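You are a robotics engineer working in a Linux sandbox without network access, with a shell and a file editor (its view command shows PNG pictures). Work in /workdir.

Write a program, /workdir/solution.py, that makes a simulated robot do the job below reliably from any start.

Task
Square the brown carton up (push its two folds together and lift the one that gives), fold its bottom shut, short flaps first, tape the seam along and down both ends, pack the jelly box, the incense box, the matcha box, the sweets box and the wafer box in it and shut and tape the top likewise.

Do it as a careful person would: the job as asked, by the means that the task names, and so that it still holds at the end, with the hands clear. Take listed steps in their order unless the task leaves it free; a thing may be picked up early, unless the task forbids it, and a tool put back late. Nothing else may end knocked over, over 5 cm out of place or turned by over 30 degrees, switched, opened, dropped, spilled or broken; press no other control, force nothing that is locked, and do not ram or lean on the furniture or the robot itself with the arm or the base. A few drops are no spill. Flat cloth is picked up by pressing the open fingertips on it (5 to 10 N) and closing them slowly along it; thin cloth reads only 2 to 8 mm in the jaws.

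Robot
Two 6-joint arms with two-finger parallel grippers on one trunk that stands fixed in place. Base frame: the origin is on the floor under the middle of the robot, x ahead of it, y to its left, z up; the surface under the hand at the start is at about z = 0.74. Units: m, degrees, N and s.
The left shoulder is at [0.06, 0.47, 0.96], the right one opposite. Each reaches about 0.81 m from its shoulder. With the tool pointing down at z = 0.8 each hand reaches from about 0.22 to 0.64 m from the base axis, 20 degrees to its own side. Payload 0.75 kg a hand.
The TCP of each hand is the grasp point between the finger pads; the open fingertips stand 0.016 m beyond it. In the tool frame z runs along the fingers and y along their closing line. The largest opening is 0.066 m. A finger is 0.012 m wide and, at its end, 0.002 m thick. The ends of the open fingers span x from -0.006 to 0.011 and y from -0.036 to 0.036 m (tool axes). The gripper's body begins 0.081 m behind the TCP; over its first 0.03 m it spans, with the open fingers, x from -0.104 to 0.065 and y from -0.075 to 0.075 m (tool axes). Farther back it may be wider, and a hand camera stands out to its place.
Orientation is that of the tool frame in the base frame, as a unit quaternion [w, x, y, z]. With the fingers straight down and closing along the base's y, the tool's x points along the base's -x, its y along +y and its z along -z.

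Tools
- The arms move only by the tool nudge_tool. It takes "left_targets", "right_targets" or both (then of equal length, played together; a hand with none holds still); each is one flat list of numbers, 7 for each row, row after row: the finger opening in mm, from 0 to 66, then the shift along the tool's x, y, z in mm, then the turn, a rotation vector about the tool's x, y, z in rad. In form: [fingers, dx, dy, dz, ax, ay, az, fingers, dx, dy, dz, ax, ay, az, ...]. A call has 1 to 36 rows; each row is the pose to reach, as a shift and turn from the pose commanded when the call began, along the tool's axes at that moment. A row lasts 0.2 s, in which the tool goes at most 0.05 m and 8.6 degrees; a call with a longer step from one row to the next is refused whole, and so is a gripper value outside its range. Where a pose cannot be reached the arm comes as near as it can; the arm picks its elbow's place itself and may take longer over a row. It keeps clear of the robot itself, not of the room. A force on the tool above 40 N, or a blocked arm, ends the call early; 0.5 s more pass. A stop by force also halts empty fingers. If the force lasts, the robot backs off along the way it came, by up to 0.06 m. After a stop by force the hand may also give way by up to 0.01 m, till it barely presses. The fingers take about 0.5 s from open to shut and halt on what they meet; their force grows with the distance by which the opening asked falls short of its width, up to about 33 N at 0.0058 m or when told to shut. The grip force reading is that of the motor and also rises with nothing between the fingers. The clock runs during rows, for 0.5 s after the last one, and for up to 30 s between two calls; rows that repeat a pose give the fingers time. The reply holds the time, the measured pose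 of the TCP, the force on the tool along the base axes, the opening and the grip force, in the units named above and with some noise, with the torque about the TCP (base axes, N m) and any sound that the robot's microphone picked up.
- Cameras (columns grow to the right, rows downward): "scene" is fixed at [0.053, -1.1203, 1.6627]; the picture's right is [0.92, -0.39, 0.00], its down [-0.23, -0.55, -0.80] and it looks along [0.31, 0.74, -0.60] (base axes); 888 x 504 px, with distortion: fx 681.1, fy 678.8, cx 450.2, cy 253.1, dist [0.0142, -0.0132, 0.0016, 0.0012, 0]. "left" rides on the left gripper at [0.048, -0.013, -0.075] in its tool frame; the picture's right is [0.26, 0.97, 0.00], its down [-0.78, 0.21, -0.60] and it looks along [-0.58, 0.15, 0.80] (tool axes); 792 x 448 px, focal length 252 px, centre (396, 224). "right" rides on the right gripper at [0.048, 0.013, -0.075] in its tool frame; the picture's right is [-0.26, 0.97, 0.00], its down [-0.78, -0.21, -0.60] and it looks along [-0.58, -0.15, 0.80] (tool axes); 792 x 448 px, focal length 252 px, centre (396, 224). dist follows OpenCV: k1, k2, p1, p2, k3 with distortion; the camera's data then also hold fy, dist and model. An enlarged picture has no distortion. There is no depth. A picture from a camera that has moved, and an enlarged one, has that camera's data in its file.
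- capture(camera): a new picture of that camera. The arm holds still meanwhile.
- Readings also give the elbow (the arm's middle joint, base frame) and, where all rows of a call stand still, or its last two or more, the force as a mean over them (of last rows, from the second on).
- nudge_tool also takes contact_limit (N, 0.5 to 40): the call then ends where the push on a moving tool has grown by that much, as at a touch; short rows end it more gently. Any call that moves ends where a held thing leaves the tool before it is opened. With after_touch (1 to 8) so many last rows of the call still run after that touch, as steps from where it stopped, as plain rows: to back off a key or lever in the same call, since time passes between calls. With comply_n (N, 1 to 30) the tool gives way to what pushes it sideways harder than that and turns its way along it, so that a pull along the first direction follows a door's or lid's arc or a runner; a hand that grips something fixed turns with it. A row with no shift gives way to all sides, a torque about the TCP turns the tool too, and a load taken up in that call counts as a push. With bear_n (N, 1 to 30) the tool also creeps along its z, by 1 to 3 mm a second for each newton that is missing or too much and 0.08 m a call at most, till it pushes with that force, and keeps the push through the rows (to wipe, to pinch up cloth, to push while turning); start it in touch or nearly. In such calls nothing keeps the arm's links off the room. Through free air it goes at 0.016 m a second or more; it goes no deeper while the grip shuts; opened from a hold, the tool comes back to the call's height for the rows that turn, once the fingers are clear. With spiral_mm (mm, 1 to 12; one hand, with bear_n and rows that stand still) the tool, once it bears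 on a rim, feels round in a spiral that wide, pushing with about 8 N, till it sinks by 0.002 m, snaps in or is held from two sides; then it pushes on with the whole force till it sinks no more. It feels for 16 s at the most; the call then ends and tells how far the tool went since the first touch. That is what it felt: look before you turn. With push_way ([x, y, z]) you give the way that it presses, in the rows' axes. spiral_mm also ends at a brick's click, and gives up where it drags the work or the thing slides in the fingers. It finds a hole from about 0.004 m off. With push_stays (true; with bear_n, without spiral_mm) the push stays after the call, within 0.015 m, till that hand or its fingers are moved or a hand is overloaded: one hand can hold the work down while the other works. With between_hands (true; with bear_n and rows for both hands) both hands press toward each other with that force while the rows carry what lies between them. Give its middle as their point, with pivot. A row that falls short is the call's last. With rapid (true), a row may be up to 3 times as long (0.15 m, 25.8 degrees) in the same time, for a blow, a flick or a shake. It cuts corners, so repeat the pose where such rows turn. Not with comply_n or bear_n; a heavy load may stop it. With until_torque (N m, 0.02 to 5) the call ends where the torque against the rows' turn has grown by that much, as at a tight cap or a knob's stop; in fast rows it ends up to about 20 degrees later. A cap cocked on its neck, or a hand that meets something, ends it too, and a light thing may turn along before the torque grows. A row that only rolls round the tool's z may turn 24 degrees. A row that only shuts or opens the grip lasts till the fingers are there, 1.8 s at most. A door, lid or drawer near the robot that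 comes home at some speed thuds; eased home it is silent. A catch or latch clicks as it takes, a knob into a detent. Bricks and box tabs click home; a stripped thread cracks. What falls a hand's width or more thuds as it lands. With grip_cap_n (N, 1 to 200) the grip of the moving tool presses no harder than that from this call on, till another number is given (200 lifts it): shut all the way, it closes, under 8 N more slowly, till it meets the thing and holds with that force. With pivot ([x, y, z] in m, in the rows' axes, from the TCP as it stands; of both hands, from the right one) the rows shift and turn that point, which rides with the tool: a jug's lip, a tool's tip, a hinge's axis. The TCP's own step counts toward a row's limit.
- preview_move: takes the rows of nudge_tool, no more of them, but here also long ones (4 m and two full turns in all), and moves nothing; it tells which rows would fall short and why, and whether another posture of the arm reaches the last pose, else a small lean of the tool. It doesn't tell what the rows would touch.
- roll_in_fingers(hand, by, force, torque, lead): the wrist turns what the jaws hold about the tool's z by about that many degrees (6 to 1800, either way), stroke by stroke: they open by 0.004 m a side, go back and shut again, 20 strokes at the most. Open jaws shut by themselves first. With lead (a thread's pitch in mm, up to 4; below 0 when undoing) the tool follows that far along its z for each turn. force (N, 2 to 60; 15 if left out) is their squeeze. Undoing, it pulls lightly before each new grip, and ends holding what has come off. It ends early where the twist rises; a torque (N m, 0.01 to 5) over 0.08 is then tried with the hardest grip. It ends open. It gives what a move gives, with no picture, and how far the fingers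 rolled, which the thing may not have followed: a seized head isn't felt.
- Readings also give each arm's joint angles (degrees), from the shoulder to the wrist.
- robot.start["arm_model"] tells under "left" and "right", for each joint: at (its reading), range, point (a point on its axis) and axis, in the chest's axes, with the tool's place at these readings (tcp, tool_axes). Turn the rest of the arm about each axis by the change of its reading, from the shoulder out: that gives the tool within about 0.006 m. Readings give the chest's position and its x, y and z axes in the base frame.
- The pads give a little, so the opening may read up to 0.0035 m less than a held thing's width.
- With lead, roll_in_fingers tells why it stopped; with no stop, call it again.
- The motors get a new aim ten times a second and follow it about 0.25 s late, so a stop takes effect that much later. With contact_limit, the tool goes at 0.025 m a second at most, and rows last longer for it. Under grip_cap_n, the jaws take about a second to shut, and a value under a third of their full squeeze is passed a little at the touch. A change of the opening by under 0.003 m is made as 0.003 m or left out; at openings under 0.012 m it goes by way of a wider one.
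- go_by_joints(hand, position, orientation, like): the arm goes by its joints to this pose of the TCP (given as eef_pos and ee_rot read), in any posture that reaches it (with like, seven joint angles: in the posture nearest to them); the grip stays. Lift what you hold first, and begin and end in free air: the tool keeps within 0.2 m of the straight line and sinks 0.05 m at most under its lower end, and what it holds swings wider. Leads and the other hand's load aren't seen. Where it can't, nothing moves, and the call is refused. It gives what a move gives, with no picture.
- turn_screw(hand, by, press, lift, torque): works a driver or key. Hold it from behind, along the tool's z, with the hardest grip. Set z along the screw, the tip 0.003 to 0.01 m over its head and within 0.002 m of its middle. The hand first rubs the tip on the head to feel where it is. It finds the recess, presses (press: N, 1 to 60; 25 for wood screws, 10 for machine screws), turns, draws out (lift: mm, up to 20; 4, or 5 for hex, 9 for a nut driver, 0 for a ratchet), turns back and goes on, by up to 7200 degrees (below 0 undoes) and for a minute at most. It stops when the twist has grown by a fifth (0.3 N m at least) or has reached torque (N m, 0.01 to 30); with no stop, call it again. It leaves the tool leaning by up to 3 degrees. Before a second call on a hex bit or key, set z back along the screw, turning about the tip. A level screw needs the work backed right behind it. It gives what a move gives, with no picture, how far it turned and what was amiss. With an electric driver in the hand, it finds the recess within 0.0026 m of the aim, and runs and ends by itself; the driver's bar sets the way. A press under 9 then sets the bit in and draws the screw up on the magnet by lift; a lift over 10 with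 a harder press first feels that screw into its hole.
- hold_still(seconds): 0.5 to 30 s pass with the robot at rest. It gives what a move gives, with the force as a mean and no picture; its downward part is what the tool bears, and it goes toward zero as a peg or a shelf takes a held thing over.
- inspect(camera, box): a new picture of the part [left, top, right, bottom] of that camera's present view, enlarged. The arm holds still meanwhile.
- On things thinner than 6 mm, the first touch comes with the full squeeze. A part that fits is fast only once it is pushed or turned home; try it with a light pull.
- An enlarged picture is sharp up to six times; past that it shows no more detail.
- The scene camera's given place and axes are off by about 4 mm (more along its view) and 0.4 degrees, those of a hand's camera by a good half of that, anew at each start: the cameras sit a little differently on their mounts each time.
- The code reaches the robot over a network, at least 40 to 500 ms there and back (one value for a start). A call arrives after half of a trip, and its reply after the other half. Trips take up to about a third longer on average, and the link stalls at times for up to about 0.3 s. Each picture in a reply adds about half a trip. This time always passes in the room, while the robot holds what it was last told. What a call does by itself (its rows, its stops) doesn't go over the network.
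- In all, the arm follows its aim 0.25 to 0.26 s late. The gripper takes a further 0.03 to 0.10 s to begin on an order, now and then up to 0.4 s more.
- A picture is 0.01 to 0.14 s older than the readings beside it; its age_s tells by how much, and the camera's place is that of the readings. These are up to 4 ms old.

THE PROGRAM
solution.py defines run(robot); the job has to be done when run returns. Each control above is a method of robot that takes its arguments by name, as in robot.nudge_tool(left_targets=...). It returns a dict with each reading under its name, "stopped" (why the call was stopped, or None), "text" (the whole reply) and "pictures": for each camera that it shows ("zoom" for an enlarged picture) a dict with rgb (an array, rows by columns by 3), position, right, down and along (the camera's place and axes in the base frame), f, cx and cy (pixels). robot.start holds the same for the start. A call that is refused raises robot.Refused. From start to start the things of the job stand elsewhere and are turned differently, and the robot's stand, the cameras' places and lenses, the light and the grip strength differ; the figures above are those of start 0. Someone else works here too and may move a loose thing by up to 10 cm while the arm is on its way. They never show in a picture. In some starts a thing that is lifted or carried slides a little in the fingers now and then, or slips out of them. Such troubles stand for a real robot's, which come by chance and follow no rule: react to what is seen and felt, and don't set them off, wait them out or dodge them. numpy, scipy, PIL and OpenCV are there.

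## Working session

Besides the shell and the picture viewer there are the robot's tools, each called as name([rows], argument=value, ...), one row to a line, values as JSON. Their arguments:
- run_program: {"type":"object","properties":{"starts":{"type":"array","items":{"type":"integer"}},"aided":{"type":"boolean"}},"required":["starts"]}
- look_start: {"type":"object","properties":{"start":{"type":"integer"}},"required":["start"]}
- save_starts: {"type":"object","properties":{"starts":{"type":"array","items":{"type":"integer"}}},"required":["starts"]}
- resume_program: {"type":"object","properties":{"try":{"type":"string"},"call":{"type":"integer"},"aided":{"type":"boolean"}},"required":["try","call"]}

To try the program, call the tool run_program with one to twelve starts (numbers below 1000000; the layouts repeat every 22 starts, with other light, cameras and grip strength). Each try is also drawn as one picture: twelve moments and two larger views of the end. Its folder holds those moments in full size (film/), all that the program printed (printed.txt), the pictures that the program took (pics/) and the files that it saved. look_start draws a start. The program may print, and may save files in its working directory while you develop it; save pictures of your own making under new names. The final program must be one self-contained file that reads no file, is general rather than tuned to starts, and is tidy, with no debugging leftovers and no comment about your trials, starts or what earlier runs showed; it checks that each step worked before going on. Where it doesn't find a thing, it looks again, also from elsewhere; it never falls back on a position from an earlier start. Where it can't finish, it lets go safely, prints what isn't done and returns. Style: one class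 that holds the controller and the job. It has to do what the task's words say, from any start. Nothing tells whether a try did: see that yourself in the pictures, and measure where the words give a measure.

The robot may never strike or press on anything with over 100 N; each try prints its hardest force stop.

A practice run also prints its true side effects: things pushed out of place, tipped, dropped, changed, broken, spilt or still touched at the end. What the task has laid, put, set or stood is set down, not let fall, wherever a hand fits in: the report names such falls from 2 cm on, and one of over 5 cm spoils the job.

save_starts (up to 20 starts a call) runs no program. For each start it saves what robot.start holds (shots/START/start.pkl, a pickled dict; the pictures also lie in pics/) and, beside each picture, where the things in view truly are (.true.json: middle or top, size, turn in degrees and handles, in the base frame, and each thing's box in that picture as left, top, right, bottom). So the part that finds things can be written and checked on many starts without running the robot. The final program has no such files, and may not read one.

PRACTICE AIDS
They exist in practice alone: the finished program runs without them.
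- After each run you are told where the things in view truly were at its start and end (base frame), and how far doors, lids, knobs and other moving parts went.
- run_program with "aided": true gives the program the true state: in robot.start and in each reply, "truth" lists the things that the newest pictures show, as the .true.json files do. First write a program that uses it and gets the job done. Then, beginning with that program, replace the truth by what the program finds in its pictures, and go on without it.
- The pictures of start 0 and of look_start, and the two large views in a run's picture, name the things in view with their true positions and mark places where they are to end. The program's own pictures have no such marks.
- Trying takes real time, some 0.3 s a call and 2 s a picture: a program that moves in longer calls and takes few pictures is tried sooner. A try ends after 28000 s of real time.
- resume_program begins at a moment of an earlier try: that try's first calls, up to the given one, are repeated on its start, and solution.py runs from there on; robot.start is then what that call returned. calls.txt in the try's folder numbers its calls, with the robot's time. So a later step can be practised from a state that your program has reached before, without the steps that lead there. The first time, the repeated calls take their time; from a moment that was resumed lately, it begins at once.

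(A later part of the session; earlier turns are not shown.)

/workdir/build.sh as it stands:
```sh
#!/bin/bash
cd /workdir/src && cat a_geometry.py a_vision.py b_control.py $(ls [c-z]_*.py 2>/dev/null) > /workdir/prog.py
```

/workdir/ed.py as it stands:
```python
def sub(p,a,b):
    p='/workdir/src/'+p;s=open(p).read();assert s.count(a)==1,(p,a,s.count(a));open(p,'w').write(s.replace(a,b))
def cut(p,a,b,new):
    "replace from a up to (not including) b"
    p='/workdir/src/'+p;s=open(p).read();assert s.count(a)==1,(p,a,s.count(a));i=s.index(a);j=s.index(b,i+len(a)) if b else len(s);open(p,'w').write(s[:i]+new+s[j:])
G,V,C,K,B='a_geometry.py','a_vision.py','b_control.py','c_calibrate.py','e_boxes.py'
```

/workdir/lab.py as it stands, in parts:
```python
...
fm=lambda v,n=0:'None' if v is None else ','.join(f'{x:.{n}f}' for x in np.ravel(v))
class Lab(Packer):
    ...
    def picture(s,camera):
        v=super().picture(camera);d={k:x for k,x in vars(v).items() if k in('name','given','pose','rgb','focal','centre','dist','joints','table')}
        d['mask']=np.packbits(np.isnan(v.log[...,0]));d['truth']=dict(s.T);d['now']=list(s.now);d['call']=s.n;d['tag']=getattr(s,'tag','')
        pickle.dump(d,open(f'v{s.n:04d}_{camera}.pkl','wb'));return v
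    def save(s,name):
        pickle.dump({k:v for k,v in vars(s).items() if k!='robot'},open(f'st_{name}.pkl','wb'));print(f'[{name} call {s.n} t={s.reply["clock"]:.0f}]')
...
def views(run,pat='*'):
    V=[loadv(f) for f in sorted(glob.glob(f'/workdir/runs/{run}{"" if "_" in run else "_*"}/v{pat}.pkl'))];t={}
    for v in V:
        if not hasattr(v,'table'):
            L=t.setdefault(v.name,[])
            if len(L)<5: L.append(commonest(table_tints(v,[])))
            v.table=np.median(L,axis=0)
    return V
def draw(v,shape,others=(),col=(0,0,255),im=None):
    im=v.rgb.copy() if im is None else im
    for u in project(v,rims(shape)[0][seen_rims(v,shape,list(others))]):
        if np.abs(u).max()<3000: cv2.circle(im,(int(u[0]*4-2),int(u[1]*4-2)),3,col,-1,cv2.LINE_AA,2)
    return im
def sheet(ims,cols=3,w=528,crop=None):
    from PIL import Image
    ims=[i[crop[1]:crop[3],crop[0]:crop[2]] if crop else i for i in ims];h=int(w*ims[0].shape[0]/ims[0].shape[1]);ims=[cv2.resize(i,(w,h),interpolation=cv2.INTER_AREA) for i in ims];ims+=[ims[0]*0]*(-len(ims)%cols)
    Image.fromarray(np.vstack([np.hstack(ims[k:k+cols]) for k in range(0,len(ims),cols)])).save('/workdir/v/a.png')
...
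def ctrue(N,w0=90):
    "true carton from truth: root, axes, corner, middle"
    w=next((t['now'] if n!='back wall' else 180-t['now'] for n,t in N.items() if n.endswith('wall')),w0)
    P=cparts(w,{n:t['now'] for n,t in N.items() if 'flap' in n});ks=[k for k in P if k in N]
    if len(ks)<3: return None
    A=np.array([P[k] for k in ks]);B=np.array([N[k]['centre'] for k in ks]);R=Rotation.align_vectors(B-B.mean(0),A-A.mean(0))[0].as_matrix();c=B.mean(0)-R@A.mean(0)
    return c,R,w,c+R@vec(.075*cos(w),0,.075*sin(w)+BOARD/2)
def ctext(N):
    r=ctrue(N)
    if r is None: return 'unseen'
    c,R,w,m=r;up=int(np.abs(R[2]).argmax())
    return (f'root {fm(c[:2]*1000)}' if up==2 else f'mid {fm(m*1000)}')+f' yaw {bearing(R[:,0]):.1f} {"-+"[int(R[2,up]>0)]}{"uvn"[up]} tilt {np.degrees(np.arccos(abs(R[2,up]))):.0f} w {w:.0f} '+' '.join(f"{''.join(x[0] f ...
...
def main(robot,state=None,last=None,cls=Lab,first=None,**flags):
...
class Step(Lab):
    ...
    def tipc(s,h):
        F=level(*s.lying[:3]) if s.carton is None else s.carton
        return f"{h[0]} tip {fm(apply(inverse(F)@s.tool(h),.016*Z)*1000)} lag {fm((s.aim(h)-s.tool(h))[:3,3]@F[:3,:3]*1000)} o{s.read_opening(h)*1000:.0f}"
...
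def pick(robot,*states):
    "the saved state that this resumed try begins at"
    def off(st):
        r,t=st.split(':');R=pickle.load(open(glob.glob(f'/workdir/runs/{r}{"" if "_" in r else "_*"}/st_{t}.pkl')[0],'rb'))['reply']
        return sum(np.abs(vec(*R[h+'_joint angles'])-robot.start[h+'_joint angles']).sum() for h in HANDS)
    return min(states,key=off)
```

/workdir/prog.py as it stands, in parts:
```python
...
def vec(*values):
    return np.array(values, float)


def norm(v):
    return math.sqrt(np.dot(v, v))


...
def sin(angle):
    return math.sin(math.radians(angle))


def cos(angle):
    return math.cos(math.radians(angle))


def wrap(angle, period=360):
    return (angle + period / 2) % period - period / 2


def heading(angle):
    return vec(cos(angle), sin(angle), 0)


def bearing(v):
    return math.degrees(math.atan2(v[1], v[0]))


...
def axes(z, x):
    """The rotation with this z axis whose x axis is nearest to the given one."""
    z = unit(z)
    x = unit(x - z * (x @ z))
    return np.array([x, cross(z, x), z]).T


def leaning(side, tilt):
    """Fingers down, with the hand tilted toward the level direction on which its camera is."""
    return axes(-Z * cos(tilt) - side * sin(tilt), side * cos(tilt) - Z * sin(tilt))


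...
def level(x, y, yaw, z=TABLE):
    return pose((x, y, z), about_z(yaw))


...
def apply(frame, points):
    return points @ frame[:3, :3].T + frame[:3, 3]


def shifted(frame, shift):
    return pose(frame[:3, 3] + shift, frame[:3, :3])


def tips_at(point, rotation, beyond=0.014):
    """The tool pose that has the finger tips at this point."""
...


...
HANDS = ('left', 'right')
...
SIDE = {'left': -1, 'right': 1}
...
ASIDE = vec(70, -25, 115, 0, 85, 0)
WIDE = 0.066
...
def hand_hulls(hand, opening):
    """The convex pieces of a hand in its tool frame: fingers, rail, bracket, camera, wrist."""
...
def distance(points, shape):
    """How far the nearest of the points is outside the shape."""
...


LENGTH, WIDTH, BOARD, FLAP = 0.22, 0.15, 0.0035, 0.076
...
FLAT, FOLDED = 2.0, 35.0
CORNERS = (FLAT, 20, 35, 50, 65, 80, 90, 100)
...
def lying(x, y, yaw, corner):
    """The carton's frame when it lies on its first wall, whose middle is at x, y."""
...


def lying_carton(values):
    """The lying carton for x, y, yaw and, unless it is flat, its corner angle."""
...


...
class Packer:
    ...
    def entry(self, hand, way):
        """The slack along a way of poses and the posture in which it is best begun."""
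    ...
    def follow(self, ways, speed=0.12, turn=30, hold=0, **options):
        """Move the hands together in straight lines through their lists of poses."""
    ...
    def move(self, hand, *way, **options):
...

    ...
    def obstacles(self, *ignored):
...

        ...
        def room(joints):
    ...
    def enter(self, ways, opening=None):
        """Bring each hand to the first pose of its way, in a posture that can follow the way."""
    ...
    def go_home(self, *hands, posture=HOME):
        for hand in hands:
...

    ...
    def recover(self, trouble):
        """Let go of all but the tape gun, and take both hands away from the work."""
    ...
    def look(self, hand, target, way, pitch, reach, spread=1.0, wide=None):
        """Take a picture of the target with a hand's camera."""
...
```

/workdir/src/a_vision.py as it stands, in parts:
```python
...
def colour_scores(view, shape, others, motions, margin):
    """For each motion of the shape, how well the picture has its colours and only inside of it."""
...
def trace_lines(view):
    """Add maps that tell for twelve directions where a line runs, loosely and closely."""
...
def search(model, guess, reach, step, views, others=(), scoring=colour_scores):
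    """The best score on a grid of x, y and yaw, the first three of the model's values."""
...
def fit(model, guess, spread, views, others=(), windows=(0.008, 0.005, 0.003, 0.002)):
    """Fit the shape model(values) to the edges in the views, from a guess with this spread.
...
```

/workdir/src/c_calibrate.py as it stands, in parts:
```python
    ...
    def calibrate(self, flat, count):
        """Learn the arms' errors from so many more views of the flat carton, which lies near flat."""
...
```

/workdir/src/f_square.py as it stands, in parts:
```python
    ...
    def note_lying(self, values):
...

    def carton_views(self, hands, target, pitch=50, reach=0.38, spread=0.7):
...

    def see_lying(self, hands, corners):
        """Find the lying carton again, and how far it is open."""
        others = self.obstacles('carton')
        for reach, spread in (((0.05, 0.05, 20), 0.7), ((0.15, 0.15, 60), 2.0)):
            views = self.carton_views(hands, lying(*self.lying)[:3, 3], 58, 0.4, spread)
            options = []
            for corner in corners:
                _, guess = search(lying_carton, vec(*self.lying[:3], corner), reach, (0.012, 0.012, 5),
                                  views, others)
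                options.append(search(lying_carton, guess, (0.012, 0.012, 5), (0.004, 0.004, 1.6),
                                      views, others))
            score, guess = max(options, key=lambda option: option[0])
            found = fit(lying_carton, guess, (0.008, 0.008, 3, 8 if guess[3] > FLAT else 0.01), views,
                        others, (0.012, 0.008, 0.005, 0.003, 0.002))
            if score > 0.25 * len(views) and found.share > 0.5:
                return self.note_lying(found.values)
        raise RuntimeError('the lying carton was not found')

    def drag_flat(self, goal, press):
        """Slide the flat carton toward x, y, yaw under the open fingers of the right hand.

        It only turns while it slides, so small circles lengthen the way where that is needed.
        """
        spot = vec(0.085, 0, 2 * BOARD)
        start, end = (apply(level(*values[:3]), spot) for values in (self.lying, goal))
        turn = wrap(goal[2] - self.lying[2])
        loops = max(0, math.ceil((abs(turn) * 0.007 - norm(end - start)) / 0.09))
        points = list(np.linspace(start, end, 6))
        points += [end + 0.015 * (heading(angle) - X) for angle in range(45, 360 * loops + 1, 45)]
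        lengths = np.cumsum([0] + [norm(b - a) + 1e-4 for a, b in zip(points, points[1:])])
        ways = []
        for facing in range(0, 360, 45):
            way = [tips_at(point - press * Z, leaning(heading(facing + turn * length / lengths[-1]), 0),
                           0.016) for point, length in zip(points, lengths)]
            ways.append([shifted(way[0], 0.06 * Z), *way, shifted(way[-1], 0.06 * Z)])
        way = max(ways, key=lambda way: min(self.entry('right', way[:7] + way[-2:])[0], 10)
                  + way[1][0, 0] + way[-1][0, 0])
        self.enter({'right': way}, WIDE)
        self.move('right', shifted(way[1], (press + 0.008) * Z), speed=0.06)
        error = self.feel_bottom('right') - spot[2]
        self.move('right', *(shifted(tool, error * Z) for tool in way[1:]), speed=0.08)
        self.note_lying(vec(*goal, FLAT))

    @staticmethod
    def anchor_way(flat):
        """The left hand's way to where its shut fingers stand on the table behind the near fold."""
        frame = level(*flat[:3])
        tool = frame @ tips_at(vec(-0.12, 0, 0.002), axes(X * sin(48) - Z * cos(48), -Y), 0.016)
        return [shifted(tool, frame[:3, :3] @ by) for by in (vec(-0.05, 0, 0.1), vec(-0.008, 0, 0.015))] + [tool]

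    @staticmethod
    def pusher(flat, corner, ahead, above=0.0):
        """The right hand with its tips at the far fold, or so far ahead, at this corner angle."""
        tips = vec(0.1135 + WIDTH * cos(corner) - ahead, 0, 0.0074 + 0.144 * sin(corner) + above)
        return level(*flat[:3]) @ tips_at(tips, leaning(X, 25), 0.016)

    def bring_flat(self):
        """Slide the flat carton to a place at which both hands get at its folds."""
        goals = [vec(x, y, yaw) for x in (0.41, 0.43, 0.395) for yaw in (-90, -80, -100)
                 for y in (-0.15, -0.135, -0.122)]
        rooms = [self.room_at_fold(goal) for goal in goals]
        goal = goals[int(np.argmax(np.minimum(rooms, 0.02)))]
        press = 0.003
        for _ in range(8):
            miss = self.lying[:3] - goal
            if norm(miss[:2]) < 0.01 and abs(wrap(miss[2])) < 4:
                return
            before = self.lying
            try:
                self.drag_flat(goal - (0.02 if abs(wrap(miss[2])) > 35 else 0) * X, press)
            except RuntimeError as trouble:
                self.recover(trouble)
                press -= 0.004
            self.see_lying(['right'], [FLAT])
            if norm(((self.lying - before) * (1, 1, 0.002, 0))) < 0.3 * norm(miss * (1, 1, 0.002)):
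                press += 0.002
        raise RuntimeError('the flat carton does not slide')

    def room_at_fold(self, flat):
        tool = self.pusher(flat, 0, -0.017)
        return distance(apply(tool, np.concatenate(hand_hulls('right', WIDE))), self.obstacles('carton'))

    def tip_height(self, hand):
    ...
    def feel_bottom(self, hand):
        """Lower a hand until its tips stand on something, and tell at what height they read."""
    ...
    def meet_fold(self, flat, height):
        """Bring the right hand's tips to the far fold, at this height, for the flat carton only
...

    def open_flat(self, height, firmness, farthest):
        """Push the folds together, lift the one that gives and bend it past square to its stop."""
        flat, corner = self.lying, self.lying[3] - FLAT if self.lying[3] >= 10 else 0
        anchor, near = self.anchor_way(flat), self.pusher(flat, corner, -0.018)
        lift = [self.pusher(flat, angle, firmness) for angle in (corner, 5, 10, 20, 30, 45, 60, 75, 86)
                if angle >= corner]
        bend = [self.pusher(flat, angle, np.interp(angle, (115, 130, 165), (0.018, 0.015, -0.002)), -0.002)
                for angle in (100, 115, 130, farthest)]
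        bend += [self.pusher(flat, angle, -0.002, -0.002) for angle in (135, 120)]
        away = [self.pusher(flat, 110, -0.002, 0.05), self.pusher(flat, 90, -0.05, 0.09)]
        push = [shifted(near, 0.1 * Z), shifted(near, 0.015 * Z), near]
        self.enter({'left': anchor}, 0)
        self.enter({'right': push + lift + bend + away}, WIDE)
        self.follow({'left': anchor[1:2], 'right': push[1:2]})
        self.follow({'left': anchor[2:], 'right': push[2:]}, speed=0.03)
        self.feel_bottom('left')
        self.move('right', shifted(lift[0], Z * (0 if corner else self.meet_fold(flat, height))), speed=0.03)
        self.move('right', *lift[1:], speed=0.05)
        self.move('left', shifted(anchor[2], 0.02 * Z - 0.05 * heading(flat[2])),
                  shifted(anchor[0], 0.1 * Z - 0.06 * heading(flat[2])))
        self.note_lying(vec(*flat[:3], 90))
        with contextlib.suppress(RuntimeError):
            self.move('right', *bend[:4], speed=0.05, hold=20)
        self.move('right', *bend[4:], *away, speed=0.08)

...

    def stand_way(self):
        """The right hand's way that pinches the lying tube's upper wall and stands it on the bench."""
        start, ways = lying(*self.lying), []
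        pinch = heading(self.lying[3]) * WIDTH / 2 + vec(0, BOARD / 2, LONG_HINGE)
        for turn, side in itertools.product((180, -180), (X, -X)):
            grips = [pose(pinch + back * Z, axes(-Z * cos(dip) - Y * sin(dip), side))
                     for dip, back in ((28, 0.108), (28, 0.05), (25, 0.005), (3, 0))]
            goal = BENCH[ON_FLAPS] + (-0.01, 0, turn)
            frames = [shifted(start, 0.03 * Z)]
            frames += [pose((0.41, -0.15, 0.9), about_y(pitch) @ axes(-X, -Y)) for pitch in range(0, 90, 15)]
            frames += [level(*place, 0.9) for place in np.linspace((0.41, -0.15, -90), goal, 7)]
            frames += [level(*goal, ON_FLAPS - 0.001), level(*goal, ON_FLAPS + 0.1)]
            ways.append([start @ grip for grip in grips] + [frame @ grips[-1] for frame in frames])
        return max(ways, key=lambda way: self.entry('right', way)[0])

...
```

```bash
cd /workdir; cat > /tmp/e.py <<'E'
import sys;sys.path.insert(0,'/workdir')
from ed import *
F='f_square.py'
cut(F,"    @staticmethod\n    def anchor_way","    def bring_flat",'''    @staticmethod
    def anchor_way(flat):
        """The left hand's way to stand its shut fingers on the table behind the near fold."""
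        frame = level(*flat[:3])
        tool = tips_at(vec(-0.12, 0, 0.002), axes(X * sin(48) - Z * cos(48), -Y), 0.016)
        return [frame @ shifted(tool, vec(back, 0, up)) for back, up in (
            (-0.05, 0.1), (-0.008, 0.015), (0, 0), (-0.07, 0.07), (-0.11, 0.2))]

    @staticmethod
    def pusher(flat, corner, ahead, above=0.0):
        """The right hand with its tips at the far fold, or so far ahead, at this corner angle."""
        tips = vec(0.1135 + WIDTH * cos(corner) - ahead, 0, 0.0074 + 0.144 * sin(corner) + above)
        return level(*flat[:3]) @ tips_at(tips, leaning(X, 25), 0.016)

    @staticmethod
    def astride(flat, side, corner, ahead, above):
        """The right hand's open fingers astride the far fold at this corner angle: one tip so
        far above the upper wall, the other at the wall below it, or so far ahead."""
        tilt = min(45, 90 - corner / 2)
        fold = vec(LENGTH / 2 + WIDTH * cos(corner) + BOARD * sin(corner), 0,
                   BOARD + WIDTH * sin(corner) - BOARD * cos(corner))
        low = 2 * BOARD + WIDTH * sin(corner) + above - WIDE * sin(tilt)
        inward = (fold[2] - low) * min(1, cos(corner) / sin(corner)) + ahead
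        tips = vec(fold[0] - inward, 0, low) + WIDE / 2 * vec(-cos(tilt), 0, sin(tilt))
        return level(*flat[:3]) @ tips_at(tips, axes(-vec(sin(tilt), 0, cos(tilt)), side), 0.016)

''')
cut(F,"    def open_flat","    def stand_way",'''    def set_anchor(self, way):
        """Stand the left hand behind the near fold, while the right one begins this way."""
        anchor = self.anchor_way(self.lying)
        self.enter({'left': anchor}, 0)
        self.enter({'right': way}, WIDE)
        self.follow({'left': anchor[1:2], 'right': way[1:2]})
        self.follow({'left': anchor[2:3], 'right': way[2:3]}, speed=0.03)
        self.feel_bottom('left')
        return anchor[3:]

    def open_flat(self, height, firmness):
        """Push the folds together and lift the one that gives."""
        flat, near = self.lying, self.pusher(self.lying, 0, -0.018)
        lift = [self.pusher(flat, angle, firmness * share) for angle, share in (
            (0, 1), (5, 1), (10, 1), (20, 1), (30, 0.9), (45, 0.7), (60, 0.5), (75, 0.5))]
        away = [self.pusher(flat, angle, -0.005) for angle in (60, 45, 30)]
        away.append(self.pusher(flat, 30, -0.02, 0.08))
        leave = self.set_anchor([shifted(near, 0.1 * Z), shifted(near, 0.015 * Z), near] + lift + away)
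        above = self.meet_fold(flat, height + WIDTH * (sin(flat[3]) - sin(FLAT)))
        self.move('right', shifted(lift[0], above * Z), speed=0.03)
        self.move('right', *lift[1:], speed=0.05)
        self.move('right', *away, speed=0.08)
        self.move('left', *leave)

    def bend_past_square(self):
        """Bend the half open carton past square to its stop, so that it springs back to square.

        Once it leans over, the finger on top keeps it from sliding, and the left hand makes room.
        """
        flat, corner, ways = self.lying, self.lying[3], []
        for side in (Y, -Y):
            start = [self.astride(flat, side, corner, *at) for at in (
                (-0.03, 0.1), (-0.03, 0.02), (-0.012, 0.018))]
            lift = [self.astride(flat, side, angle, 0.008, np.interp(angle, (30, 85, 100), (0.015, 0.002, -0.008)))
                    for angle in (*range(round(corner), 85, 12), 85, 100)]
            over = [self.astride(flat, side, angle, 0.006, -0.008) for angle in (112, 124, 135)]
            back = [self.astride(flat, side, angle, -0.012, above) for angle, above in (
                (125, 0.005), (105, 0.01), (85, 0.015), (80, 0.08))]
            ways.append((start, lift, over, back))
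        start, lift, over, back = max(ways, key=lambda way: self.entry('right', sum(way, []))[0])
        leave = self.set_anchor(start + lift + over + back)
        self.move('right', *lift, speed=0.05)
        self.note_lying(vec(*flat[:3], 90))
        self.move('left', *leave)
        self.move('right', *over, speed=0.05, hold=20)
        self.move('right', *back, speed=0.08)

    def square_up(self):
        manners = itertools.cycle(((0.0075, 0.028), (0.006, 0.032), (0.009, 0.032), (0.011, 0.036),
                                   (0.0045, 0.036)))
        for _ in range(10):
            if abs(self.lying[3] - 90) < 8:
                return
            try:
                if self.lying[3] < 60:
                    self.bring_flat()
                if len(self.flats) < 2 and self.lying[3] == FLAT:
                    self.calibrate(self.lying, 5)
                if self.lying[3] < 12:
                    self.open_flat(*next(manners))
                else:
                    self.bend_past_square()
            except RuntimeError as trouble:
                self.recover(trouble)
            self.see_lying(HANDS, CORNERS)
        raise TimeoutError('the carton does not stay square')

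''')
E
python3 /tmp/e.py; ./build.sh; cat src/c_calibrate.py | sed -n 60,143p; sed -n '/^def search/,/^def trace_lines/p' src/a_vision.py
```

```text
        """Learn the arms' errors from so many more views of the flat carton, which lies near flat."""
        self.note_lying(vec(*flat[:3], FLAT))
        self.flats.append(flat[:3])
        self.gauge += self.gauge_views(count)
        for rough in (len(self.flats) == 1, False, False):
            sightings = []
            for view in self.gauge:
                view.pose = self.true_camera(view.name, view.joints, view.given)
                found = self.sight_flat(view, self.flats[view.round], rough)
                if found.tried > 60 and found.share > 0.6:
                    sightings.append((view, found))
            self.flats = self.adjust(sightings, self.flats)
        for hand in HANDS:
            if sum(view.name == hand and view.round == len(self.flats) - 1
                   for view, _ in sightings) < count / 2:
                raise RuntimeError(f'the {hand} camera did not see the flat carton often enough')
        self.note_lying(vec(*self.flats[-1], FLAT))

    def gauge_views(self, count):
        """So many pictures of the flat carton from each hand, in postures that differ much."""
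        target, views = lying(*self.flats[-1], FLAT)[:3, 3], []
        for hand in HANDS:
            self.go_home(OTHER[hand])
            options = self.viewpoints(hand, target, bearing(target - SHOULDER[hand]), 58, 0.38, 2.5, 140)
            options = [joints for _, joints in sorted(options, key=lambda option: option[0])[:80]]
            chosen = options[:1]
            while 0 < len(chosen) < count:
                chosen.append(max(options, key=lambda q: min(norm((q - p) * (2, 2, 2, 1, 1.5, 0.5))
                                                             for p in chosen)))
            while chosen:
                ways = [np.abs(joints - self.arms[hand].joints).max() for joints in chosen]
                self.travel(hand, chosen.pop(int(np.argmin(ways))), WIDE)
                views.append(self.picture(hand))
                views[-1].round = len(self.flats) - 1
        for view in views:
            view.table = commonest(self.tints[view.name])
        return views

    def survey(self):
        """Find the flat carton, learn the arms' errors on it, and find the card."""
        self.things = {'room': [part(level(0.5, -0.2, 0), (0.6, 1.4, 0.16)),
                                part(level(0.81, -0.25, 0), (0.36, 1.0, 0.54))]}
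        for view in self.overviews(vec(0.45, -0.3, TABLE), vec(0.45, -0.1, TABLE)):
            flat = self.find_flat([view])
            if flat is not None:
                break
        else:
            raise RuntimeError('the flat carton was not found')
        self.calibrate(flat, 9)
        if view.name == 'scene':
            self.scene_error = level(*self.flats[0]) @ inverse(level(*flat)) @ self.scene_error
        card = search(standing_card, vec(0.72, -0.25, 0), (0.12, 0.33, 18), (0.015, 0.03, 6), self.gauge)[1]
        score, card = search(standing_card, card, (0.015, 0.03, 6), (0.005, 0.006, 2), self.gauge)
        if score > 0.5:
            self.things['card'] = standing_card(card)

    def find_things(self):
        self.find_gun()
        self.find_boxes(*BOXES)
        del self.things['room']

    def spot_gun(self, views, place, reach, turn, least=0.35):
        """Note where the views show the gun near a place, and tell whether they do."""
        guess = vec(*place[:2, 3], bearing(place[:, 0]))
        found = locate(lying_gun, guess, (reach, reach, turn), views, self.obstacles('gun', 'room'))
        if found.score < least * len(views) or found.share < 0.55:
            return False
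        self.note_gun(level(*found.values, TABLE + GUN_HEIGHT))
        return True

    def find_gun(self):
        """Find where the gun lies, from afar and then from close by."""
        self.go_home('left')
        self.things.pop('gun', None)
        last = -0.62 if self.gun is None else self.gun[1, 3]
        for y, turn in ((last, 60), (-0.74, 60), (-0.5, 180), (-0.68, 180), (-0.35, 180), (-0.2, 180)):
            views = [self.look('right', vec(0.46, y, TABLE), 0, 80, 0.42, 0.7, 0)]
            if self.spot_gun(views, level(0.42, y, 0), 0.22, turn, 0.22):
                yaw = bearing(self.gun[:, 0])
                views = [self.look('right', apply(self.gun, 0.08 * X), yaw, 80, 0.27, 0.7, yaw)]
                if self.spot_gun(views, self.gun, 0.036, 15):
                    return
                del self.things['gun']
        raise RuntimeError('the tape gun was not found')
def search(model, guess, reach, step, views, others=(), scoring=colour_scores):
    """The best score on a grid of x, y and yaw, the first three of the model's values."""
    xs, ys, yaws = (guess[k] + step[k] * np.arange(-(reach[k] // step[k]), reach[k] // step[k] + 1)
                    for k in range(3))
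    places = np.array(list(itertools.product(xs, ys)))
    motions = np.tile(np.eye(4), (len(places), 1, 1))
    motions[:, :2, 3] = places - guess[:2]
    best = (-math.inf, guess)
    for yaw in yaws:
        shape = model(vec(*guess[:2], yaw, *guess[3:]))
        scores = sum(scoring(view, shape, list(others), motions, max(0.004, 0.7 * step[0]))
                     for view in views)
        if scores.max() > best[0]:
            best = (scores.max(), vec(*places[scores.argmax()], yaw, *guess[3:]))
    return best


def match_edges(view, shape, others, window):
    """For the rim points in view, the first clear edge that a path out of the face crosses."""
    chosen = seen_rims(view, shape, others)
    points, outs, normals = (rows[chosen] for rows in rims(shape))
    places = project(view, points)
    along = project(view, points + 1e-3 * np.cross(normals, outs)) - places
    along /= np.linalg.norm(along, axis=1, keepdims=True) + 1e-9
    across = along[:, ::-1] * (1, -1)
    across *= np.sign(((project(view, points + 1e-3 * outs) - places) * across).sum(1))[:, None]
    scale = view.focal[0] / norm(shape[0].pose[:3, 3] - view.pose[:3, 3])
    half = max(window * scale, 2.0) + 1
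    track = np.arange(-half, half + 0.01, 0.5)
    line = places[:, None] + across[:, None] * track[:, None]
    profile = sum(sample(view.log, line + k * along[:, None]) for k in (-1.5, 0, 1.5)) / 3
    clear = np.isfinite(profile).all((1, 2))
    slope = 2 * np.linalg.norm(
        gaussian_filter1d(np.nan_to_num(profile), 1.0, axis=1, order=1, mode='nearest'), axis=2)
    before, here, after = slope[:, :-2], slope[:, 1:-1], slope[:, 2:]
    peaks = (here > before) & (here >= after) & (here > np.maximum(0.05, 0.3 * slope.max(1))[:, None])
    found = np.flatnonzero(clear & peaks.any(1))
    at = found, peaks[found].argmax(1)
    step = track[at[1] + 1] + 0.25 * (before - after)[at] / (before - 2 * here + after)[at]
    return SimpleNamespace(view=view, chosen=chosen[found], across=across[found], scale=scale,
                           places=places[found] + across[found] * step[:, None], tried=clear.sum())


def misses(match, points):
    return ((project(match.view, points[match.chosen]) - match.places) * match.across).sum(1)


def fit(model, guess, spread, views, others=(), windows=(0.008, 0.005, 0.003, 0.002)):
    """Fit the shape model(values) to the edges in the views, from a guess with this spread.

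    Gives the values, their information matrix, and how many rim points were looked at and
    what share of these lie on an edge.
    """
    guess, spread = np.array(guess, float), np.array(spread, float)
    scaled = np.zeros(len(guess))
    for window in windows:
        shape = model(guess + scaled * spread)
        matches = [match_edges(view, shape, list(others), window) for view in views]

        def residuals(trial):
            points = rims(model(guess + trial * spread))[0]
            return np.concatenate([misses(m, points) / max(window * m.scale / 5, 0.6)
                                   for m in matches] + [trial])
        solution = least_squares(residuals, scaled, loss='cauchy', max_nfev=12)
        scaled = solution.x
    tried, good = sum(m.tried for m in matches), (np.abs(solution.fun[:-len(guess)]) < 2).sum()
    return SimpleNamespace(values=guess + scaled * spread, tried=tried, share=good / max(tried, 1),
                           information=solution.jac.T @ solution.jac / np.outer(spread, spread))


def locate(model, guess, reach, views, others=(), step=0.012):
    """Search by colour, coarsely and finely, and then fit the edges."""
    turn = math.degrees(step / norm(vec(*envelope(np.eye(4), model(0 * guess)).size[:2]))) * 2
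    _, guess = search(model, guess, reach, (step, step, turn), views, others)
    score, guess = search(model, guess, (step, step, turn), (0.003, 0.003, turn / 4), views, others)
    found = fit(model, guess, (0.004, 0.004, 4), views, others, (0.005, 0.003, 0.002))
    found.score = score
    return found


def tape_contrasts(views, carton, points):
    """For each view, how much warmer the carton is at these points than on both sides of them."""
    warmths = [[sample(view.tint, project(view, apply(carton, points + aside * Y)))[:, 1]
                for aside in (0, -0.05, 0.05)] for view in views]
    return np.array([middle - np.fmax(near, far) for middle, near, far in warmths])


def has_tape(views, carton):
    """Whether the views show tape all along the seam."""
    seam = np.array([(along, across, LONG_HINGE + 0.005) for along in np.linspace(-0.095, 0.095, 12)
                     for across in (-0.005, 0.005)])
    contrasts = tape_contrasts(views, carton, seam)
    seen = contrasts[np.isfinite(contrasts)]
    return len(seen) >= len(seam) and np.mean(seen > 0.3) > 0.85


def match_standing(height, expected, reach, views, others):
    """The score in the poorest view and the values of the standing carton, which is within
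    reach of the expected ones."""
    model = functools.partial(standing_carton, height)

    def any_flaps(values):
        shapes = [model(np.r_[values[:4], flaps]) for flaps in FLAP_STATES]
        return shapes[0][:4] + shapes[0][8:] + [p for shape in shapes for p in shape[4:8]]

    def score(shape, rest):
        return sum(line_scores(view, shape, rest)[0] for view in views)

    def support(k, angle):
        shape = model(np.r_[values[:k], angle, values[k + 1:]])
        if k == 3:
            return score(shape, others) - 0.5 * abs(angle - expected[k])
        return score([shape.pop(k)], shape + others) + 9 * math.exp(-((angle - expected[k]) / 12) ** 2)

    values = search(any_flaps, expected, reach, (0.008, 0.008, 4), views, others, loose_scores)[1]
    for guide, scoring in ((any_flaps, loose_scores), (model, line_scores)):
        values = search(guide, values, (0.008, 0.008, 4), (0.002, 0.002, 1), views, others, scoring)[1]
        taped = has_tape(views, level(*values[:3], height))
        for k in (4, 6, 5, 7):
            covered = taped or k % 2 and min(values[4], values[6]) >= FOLDED
            values[k] = 88 if covered else max(range(-46, 97, 2), key=functools.partial(support, k))
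        values[3] = max(range(70, 111, 2), key=functools.partial(support, 3))
    values = fit(model, values, (0.003, 0.003, 1.5, 2) + (0.5 if taped else 3,) * 4, views, others,
                 (0.004, 0.003, 0.002)).values
    return min(line_scores(view, model(values), others)[0] for view in views), values
```

```bash
cd /workdir; ls runs/099_start1/v02[56]*; ls runs/098_start9/v029*; ls runs/098_start0/v02[4-7]*; cat > t3.py <<'E'
from lab import *
V=views('099_start1','02[56]*')
ims=[]
for v in V[:4]:
    r=ctrue(v.truth);c,R,w,m=r;val=vec(c[0],c[1],bearing(R[:,0]),w);print(v.file,val,ctext(v.truth))
    sh=lying_carton(val);print(' score',colour_scores(v,sh,[],np.eye(4)[None],0.004))
    ims.append(draw(v,sh))
sheet(ims,2,700)
E
python3 t3.py; sed -n '/^def colour_scores/,/^def search/p' src/a_vision.py;sed -n '/^def trace_lines/,/^def colour_scores/p' src/a_vision.py | head -90
```

```text
runs/099_start1/v0259_left.pkl
runs/099_start1/v0261_right.pkl
runs/099_start1/v0263_left.pkl
runs/099_start1/v0265_right.pkl
runs/098_start9/v0295_left.pkl
runs/098_start9/v0298_right.pkl
runs/098_start0/v0243_left.pkl
runs/098_start0/v0245_right.pkl
runs/098_start0/v0250_left.pkl
runs/098_start0/v0252_right.pkl
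runs/098_start0/v0257_left.pkl
runs/098_start0/v0259_right.pkl
runs/098_start0/v0264_left.pkl
runs/098_start0/v0266_right.pkl
runs/098_start0/v0271_left.pkl
runs/098_start0/v0273_right.pkl
/workdir/runs/099_start1/v0259_left.pkl [  0.4149  -0.0664 -91.9535  31.1   ] root 415,-66 yaw -92.0 +n tilt 0 w 31 
 score [0.3446]
/workdir/runs/099_start1/v0261_right.pkl [  0.4149  -0.0664 -91.9535  31.1   ] root 415,-66 yaw -92.0 +n tilt 0 w 31 
 score [0.396]
/workdir/runs/099_start1/v0263_left.pkl [  0.4149  -0.0664 -91.9535  31.1   ] root 415,-66 yaw -92.0 +n tilt 0 w 31 
 score [0.3735]
/workdir/runs/099_start1/v0265_right.pkl [  0.4149  -0.0664 -91.9535  31.1   ] root 415,-66 yaw -92.0 +n tilt 0 w 31 
 score [0.4507]
def colour_scores(view, shape, others, motions, margin):
    """For each motion of the shape, how well the picture has its colours and only inside of it."""
    chosen = seen_rims(view, shape, others)
    chosen = chosen[::len(chosen) // 160 + 1]
    points, outs, _ = (rows[chosen] for rows in rims(shape))
    colours = np.concatenate([[COLOURS[p.colour]] * len(rims([p])[0]) for p in shape])[chosen]
    eye, outside = view.pose[:3, 3], points + margin * outs
    free = ~hidden(eye, 3 * outside - 2 * eye, shape)
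    points = np.r_[points - min(margin, 0.007) * outs, outside[free]].astype(np.float32)
    colours = np.r_[colours, colours[free]].astype(np.float32)
    signs = np.r_[np.ones(len(free)), -np.ones(free.sum())] / max(len(free), 1)
    scores = []
    for some in np.array_split((inverse(view.pose) @ motions).astype(np.float32),
                               len(motions) // 1000 + 1):
        local = points @ some[:, :3, :3].transpose(0, 2, 1) + some[:, None, :3, 3]
        like = likeness(sample(view.tint, pixels(view, local)) - view.table, colours)
        scores.append(np.nan_to_num(like - 0.3 * (signs > 0)) @ signs)
    return np.concatenate(scores)


def trace_lines(view):
    """Add maps that tell for twelve directions where a line runs, loosely and closely."""
    x, y = np.meshgrid(*[np.arange(-7, 8, dtype=np.float32)] * 2)
    slopes = []
    for angle in range(0, 180, 15):
        along, across = x * cos(angle) + y * sin(angle), y * cos(angle) - x * sin(angle)
        kernel = across * np.exp(-0.5 * ((along / 3) ** 2 + across ** 2))
        slopes.append(np.linalg.norm(cv2.filter2D(np.nan_to_num(view.log), -1, kernel), axis=2)
                      / (kernel * across).sum())
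    blank = cv2.dilate(np.isnan(view.log[..., 0]).astype(np.uint8), np.ones((9, 9))) > 0
    blank[[0, -1]] = blank[:, [0, -1]] = True
    steepest, direction = np.max(slopes, axis=0), np.argmax(slopes, axis=0)
    ridge = cv2.morphologyEx(steepest, cv2.MORPH_TOPHAT, np.ones((7, 7), np.uint8))
    strength = np.clip((ridge - 0.8 * np.percentile(steepest[~blank], 30) - 0.004) / 0.018, 0, 1)
    strength *= steepest > 0.7 * cv2.dilate(steepest, np.ones((3, 3)))
    view.lines = [np.array([~blank * (cv2.dilate(strength * ((direction - k + 1) % 12 < 3),
                                                 np.ones((size, size))) - 0.35) for k in range(12)])
                  for size in (7, 3)]
    return view


def board_scores(view, boards, covers, motions, margin):
    """For each motion and each thin board, how much of its outline the picture shows."""
    eye, rows = view.pose[:3, 3], []
    for p in boards:
        half = np.divide(p.size, 2)
        outline = np.array([(side * half * out + spot * along, along)
                            for along, out in ((X, Y), (Y, X)) for side in (1, -1)
                            for spot in np.arange(0.005 - half @ along, half @ along, 0.008)])
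        outline = outline @ p.pose[:3, :3].T + (p.pose[:3, 3], 0 * X)
        rest = [other for other in covers if other is not p]
        rows.append(outline[~hidden(eye, outline[:, 0] + 0.008 * unit(eye - p.pose[:3, 3]), rest)])
    points, alongs = np.concatenate(rows).astype(np.float32).transpose(1, 0, 2)
    owners = np.repeat(np.eye(len(rows), dtype=np.float32), list(map(len, rows)), axis=0)
    lines, scores = view.lines[margin < 0.005], []
    for some in np.array_split((inverse(view.pose) @ motions).astype(np.float32),
                               len(motions) // 1000 + 1):
        places, ahead = (pixels(view, ends @ some[:, :3, :3].transpose(0, 2, 1) + some[:, None, :3, 3])
                         for ends in (points, points + 0.002 * alongs))
        right, down = (ahead - places).transpose(2, 0, 1)
        column, row = np.clip(places, 0, np.subtract(lines.shape[:0:-1], 1)).astype(int).transpose(2, 0, 1)
        direction = np.round(np.degrees(np.arctan2(down, right)) / 15).astype(int) % 12
        scores.append(lines[direction, row, column] * np.minimum(np.hypot(right, down), 1) @ owners)
    return np.concatenate(scores)


def line_scores(view, shape, others, motions=np.eye(4)[None], margin=0):
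    return board_scores(view, shape, shape + others, motions, margin).sum(1)


def loose_scores(view, shape, others, motions, margin):
    """Like line_scores for a carton's body, and for the best of several sets of upper flaps."""
    scores = board_scores(view, shape, shape[:12] + others, motions, margin)
    flaps = scores[:, 8:].reshape(len(motions), -1, 4)
    return scores[:, :8].sum(1) + np.maximum(flaps.max(1), 0).sum(1)


def search(model, guess, reach, step, views, others=(), scoring=colour_scores):
def trace_lines(view):
    """Add maps that tell for twelve directions where a line runs, loosely and closely."""
    x, y = np.meshgrid(*[np.arange(-7, 8, dtype=np.float32)] * 2)
    slopes = []
    for angle in range(0, 180, 15):
        along, across = x * cos(angle) + y * sin(angle), y * cos(angle) - x * sin(angle)
        kernel = across * np.exp(-0.5 * ((along / 3) ** 2 + across ** 2))
        slopes.append(np.linalg.norm(cv2.filter2D(np.nan_to_num(view.log), -1, kernel), axis=2)
                      / (kernel * across).sum())
    blank = cv2.dilate(np.isnan(view.log[..., 0]).astype(np.uint8), np.ones((9, 9))) > 0
    blank[[0, -1]] = blank[:, [0, -1]] = True
    steepest, direction = np.max(slopes, axis=0), np.argmax(slopes, axis=0)
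    ridge = cv2.morphologyEx(steepest, cv2.MORPH_TOPHAT, np.ones((7, 7), np.uint8))
    strength = np.clip((ridge - 0.8 * np.percentile(steepest[~blank], 30) - 0.004) / 0.018, 0, 1)
    strength *= steepest > 0.7 * cv2.dilate(steepest, np.ones((3, 3)))
    view.lines = [np.array([~blank * (cv2.dilate(strength * ((direction - k + 1) % 12 < 3),
                                                 np.ones((size, size))) - 0.35) for k in range(12)])
                  for size in (7, 3)]
    return view


def board_scores(view, boards, covers, motions, margin):
    """For each motion and each thin board, how much of its outline the picture shows."""
    eye, rows = view.pose[:3, 3], []
    for p in boards:
        half = np.divide(p.size, 2)
        outline = np.array([(side * half * out + spot * along, along)
                            for along, out in ((X, Y), (Y, X)) for side in (1, -1)
                            for spot in np.arange(0.005 - half @ along, half @ along, 0.008)])
        outline = outline @ p.pose[:3, :3].T + (p.pose[:3, 3], 0 * X)
        rest = [other for other in covers if other is not p]
        rows.append(outline[~hidden(eye, outline[:, 0] + 0.008 * unit(eye - p.pose[:3, 3]), rest)])
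    points, alongs = np.concatenate(rows).astype(np.float32).transpose(1, 0, 2)
    owners = np.repeat(np.eye(len(rows), dtype=np.float32), list(map(len, rows)), axis=0)
    lines, scores = view.lines[margin < 0.005], []
    for some in np.array_split((inverse(view.pose) @ motions).astype(np.float32),
                               len(motions) // 1000 + 1):
        places, ahead = (pixels(view, ends @ some[:, :3, :3].transpose(0, 2, 1) + some[:, None, :3, 3])
                         for ends in (points, points + 0.002 * alongs))
        right, down = (ahead - places).transpose(2, 0, 1)
        column, row = np.clip(places, 0, np.subtract(lines.shape[:0:-1], 1)).astype(int).transpose(2, 0, 1)
        direction = np.round(np.degrees(np.arctan2(down, right)) / 15).astype(int) % 12
        scores.append(lines[direction, row, column] * np.minimum(np.hypot(right, down), 1) @ owners)
    return np.concatenate(scores)


def line_scores(view, shape, others, motions=np.eye(4)[None], margin=0):
    return board_scores(view, shape, shape + others, motions, margin).sum(1)


def loose_scores(view, shape, others, motions, margin):
    """Like line_scores for a carton's body, and for the best of several sets of upper flaps."""
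    scores = board_scores(view, shape, shape[:12] + others, motions, margin)
    flaps = scores[:, 8:].reshape(len(motions), -1, 4)
    return scores[:, :8].sum(1) + np.maximum(flaps.max(1), 0).sum(1)


def search(model, guess, reach, step, views, others=(), scoring=colour_scores):
    """The best score on a grid of x, y and yaw, the first three of the model's values."""
    xs, ys, yaws = (guess[k] + step[k] * np.arange(-(reach[k] // step[k]), reach[k] // step[k] + 1)
                    for k in range(3))
    places = np.array(list(itertools.product(xs, ys)))
    motions = np.tile(np.eye(4), (len(places), 1, 1))
    motions[:, :2, 3] = places - guess[:2]
    best = (-math.inf, guess)
    for yaw in yaws:
        shape = model(vec(*guess[:2], yaw, *guess[3:]))
        scores = sum(scoring(view, shape, list(others), motions, max(0.004, 0.7 * step[0]))
                     for view in views)
        if scores.max() > best[0]:
            best = (scores.max(), vec(*places[scores.argmax()], yaw, *guess[3:]))
    return best


def match_edges(view, shape, others, window):
    """For the rim points in view, the first clear edge that a path out of the face crosses."""
    chosen = seen_rims(view, shape, others)
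    points, outs, normals = (rows[chosen] for rows in rims(shape))
    places = project(view, points)
    along = project(view, points + 1e-3 * np.cross(normals, outs)) - places
    along /= np.linalg.norm(along, axis=1, keepdims=True) + 1e-9
    across = along[:, ::-1] * (1, -1)
    across *= np.sign(((project(view, points + 1e-3 * outs) - places) * across).sum(1))[:, None]
    scale = view.focal[0] / norm(shape[0].pose[:3, 3] - view.pose[:3, 3])
    half = max(window * scale, 2.0) + 1
    track = np.arange(-half, half + 0.01, 0.5)
    line = places[:, None] + across[:, None] * track[:, None]
    profile = sum(sample(view.log, line + k * along[:, None]) for k in (-1.5, 0, 1.5)) / 3
    clear = np.isfinite(profile).all((1, 2))
    slope = 2 * np.linalg.norm(
```

View /workdir/v/a.png

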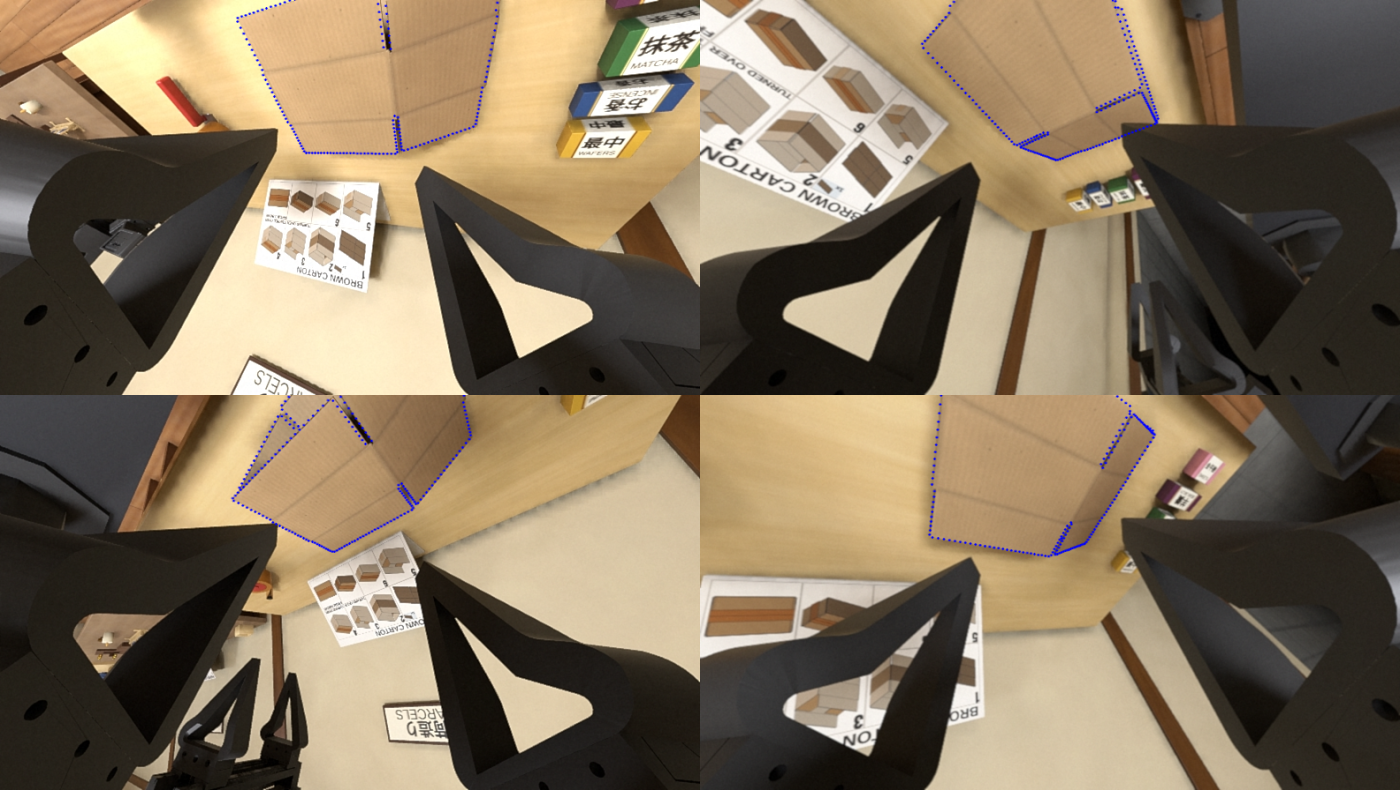

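```bash
cd /workdir; grep -n "carton_views" src/*.py; cat > /tmp/e.py <<'E'
import sys;sys.path.insert(0,'/workdir')
from ed import *
F='f_square.py'
cut(F,"    def see_lying","    def drag_flat",'''    def see_lying(self, hands=HANDS, corners=CORNERS):
        """Find the lying carton again, and how far it is open, which its near end shows best."""
        for reach, spread in (((0.06, 0.06, 20), 0.7), ((0.16, 0.16, 60), 1.5), ((0.2, 0.3, 90), 2.0)):
            middle = lying(*self.lying)[:3, 3]
            if len(corners) == 1:
                views = self.carton_views(hands, middle, 58, 0.4, spread)
            else:
                views = [self.look(hand, middle - 0.09 * X, 25 * SIDE[hand], 52, 0.3 + reach[0], spread, 90)
                         for hand in hands]
            if spread > 1:
                self.go_home(*HANDS, posture=ASIDE)
                views.append(self.picture('scene'))
            found = match_lying(self.lying, reach, corners, views, self.obstacles('carton'))
            if found.score > 0.2 * len(views) and found.share > 0.5:
                return self.note_lying(found.values)
        raise RuntimeError('the lying carton was not found')

''')
sub(F,'''        spot = vec(0.085, 0, 2 * BOARD)
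''','''        spot, clear = vec(0.085, 0, 2 * BOARD), (0.055 + WIDTH * sin(self.lying[3])) * Z
''')
sub(F,"ways.append([shifted(way[0], 0.06 * Z), *way, shifted(way[-1], 0.06 * Z)])","ways.append([shifted(way[0], clear), *way, shifted(way[-1], clear)])")
sub(F,"self.note_lying(vec(*goal, FLAT))\n\n    @static","self.note_lying(vec(*goal, self.lying[3]))\n\n    @static")
sub(F,'''        press = 0.003
        for _ in range(8):
            miss = self.lying[:3] - goal
            if norm(miss[:2]) < 0.01 and abs(wrap(miss[2])) < 4:
''','''        press, flat = 0.003, self.lying[3] < 4
        for _ in range(8):
            miss = self.lying[:3] - goal
            if max(norm(miss[:2]) / 0.012, abs(wrap(miss[2])) / 4) < (1 if flat else 3):
''')
sub(F,"self.see_lying(['right'], [FLAT])","self.see_lying(*([['right'], [FLAT]] if flat else []))")
sub(F,'''        tool = self.pusher(flat, 0, -0.017)
        return distance(apply(tool, np.concatenate(hand_hulls('right', WIDE))), self.obstacles('carton'))
''','''        tools = self.pusher(flat, 0, -0.017), self.astride(flat, Y, 18, -0.02, 0.015)
        return min(distance(apply(tool, np.concatenate(hand_hulls('right', WIDE))),
                            self.obstacles('carton')) for tool in tools)
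''')
sub(F,"self.lying[3] == FLAT:","self.lying[3] < 4:")
s=open('src/'+F).read().replace("self.see_lying(HANDS, CORNERS)","self.see_lying()");open('src/'+F,'w').write(s)
sub('a_vision.py',"def tape_contrasts",'''def match_lying(expected, reach, corners, views, others):
    """The lying carton, which is within reach of the expected one and has about one of these
    corner angles."""
    options = []
    for corner in corners:
        _, guess = search(lying_carton, vec(*expected[:3], corner), reach, (0.012, 0.012, 5), views, others)
        options.append(search(lying_carton, guess, (0.012, 0.012, 5), (0.004, 0.004, 1.6), views, others))
    score, guess = max(options, key=lambda option: option[0])
    if guess[3] > FLAT:
        views = [trace_lines(view) for view in views]
        options = []
        for corner in np.arange(max(guess[3] - 15, 5), guess[3] + 16, 2):
            slide = heading(guess[2]) * WIDTH * (cos(guess[3]) - cos(corner)) / 2
            options.append(search(lying_carton, vec(*guess[:3] + slide, corner), (0.016, 0.016, 3),
                                  (0.002, 0.002, 1.5), views, others, line_scores))
        guess = max(options, key=lambda option: option[0])[1]
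        found = fit(lying_carton, guess, (0.003, 0.003, 1.5, 2), views, others, (0.004, 0.003, 0.002))
    else:
        found = fit(lying_carton, guess, (0.008, 0.008, 3, 0.01), views, others,
                    (0.012, 0.008, 0.005, 0.003, 0.002))
    found.score = score
    return found


def tape_contrasts''')
E
python3 /tmp/e.py; ./build.sh; cat > solution.py <<'E'
import sys;sys.path.insert(0,'/workdir')
from lab import *
class S(Step):
    def set_anchor(s,way):
        r=super().set_anchor(way);s.on=s.lying[3]>11;s.chunk=4;return r
    def meet_fold(s,*a):
        r=super().meet_fold(*a);print('above',round(r*1000,1),s.tipc('left'),s.tipc('right'));return r
    def see_lying(s,*a): s.on=0;super().see_lying(*a);s.save(f'l{s.n}')
    def stages(s): return [('x',s.set_up_carton)]
def run(robot):
    main(robot,pick(robot,'099_start1:flat'),cls=S,first='cal')
E
cat > t3.py <<'E'
from lab import *
import time
for run,pats in(('099_start1',['0259','0261']),('099_start1',['0263','0265']),('098_start9',['0295','0298']),('098_start0',['0264','0266']),('098_start0',['0271','0273'])):
    V=[views(run,p+'*')[0] for p in pats];c,R,w,m=ctrue(V[-1].truth);val=vec(c[0],c[1],bearing(R[:,0]),w);t=time.time()
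    f=match_lying(val+(0.02,-0.03,4,0),(.06,.06,20),CORNERS,V,[]);print(fm(val*(1000,1000,1,1)),'err',fm((f.values-val)*(1000,1000,1,1)),round(f.score,2),round(f.share,2),round(time.time()-t,1))
E
python3 t3.py
```

```text
src/f_square.py:8:    def carton_views(self, hands, target, pitch=50, reach=0.38, spread=0.7):
src/f_square.py:15:            views = self.carton_views(hands, lying(*self.lying)[:3, 3], 58, 0.4, spread)
src/g_fold.py:28:            views = list(map(trace_lines, self.carton_views(HANDS, middle + 0.04 * Z, 48, away, spread)))
415,-66,-92,31 err 1,2,-0,-0 0.52 0.75 5.9
415,-66,-92,31 err 2,1,-0,-0 0.49 0.89 5.8
424,-111,-92,80 err 7,1,0,-0 0.83 0.83 5.8
487,85,-100,90 err -3,1,0,0 0.83 0.77 5.9
487,85,-100,90 err -4,-11,0,5 0.76 0.73 5.9
```

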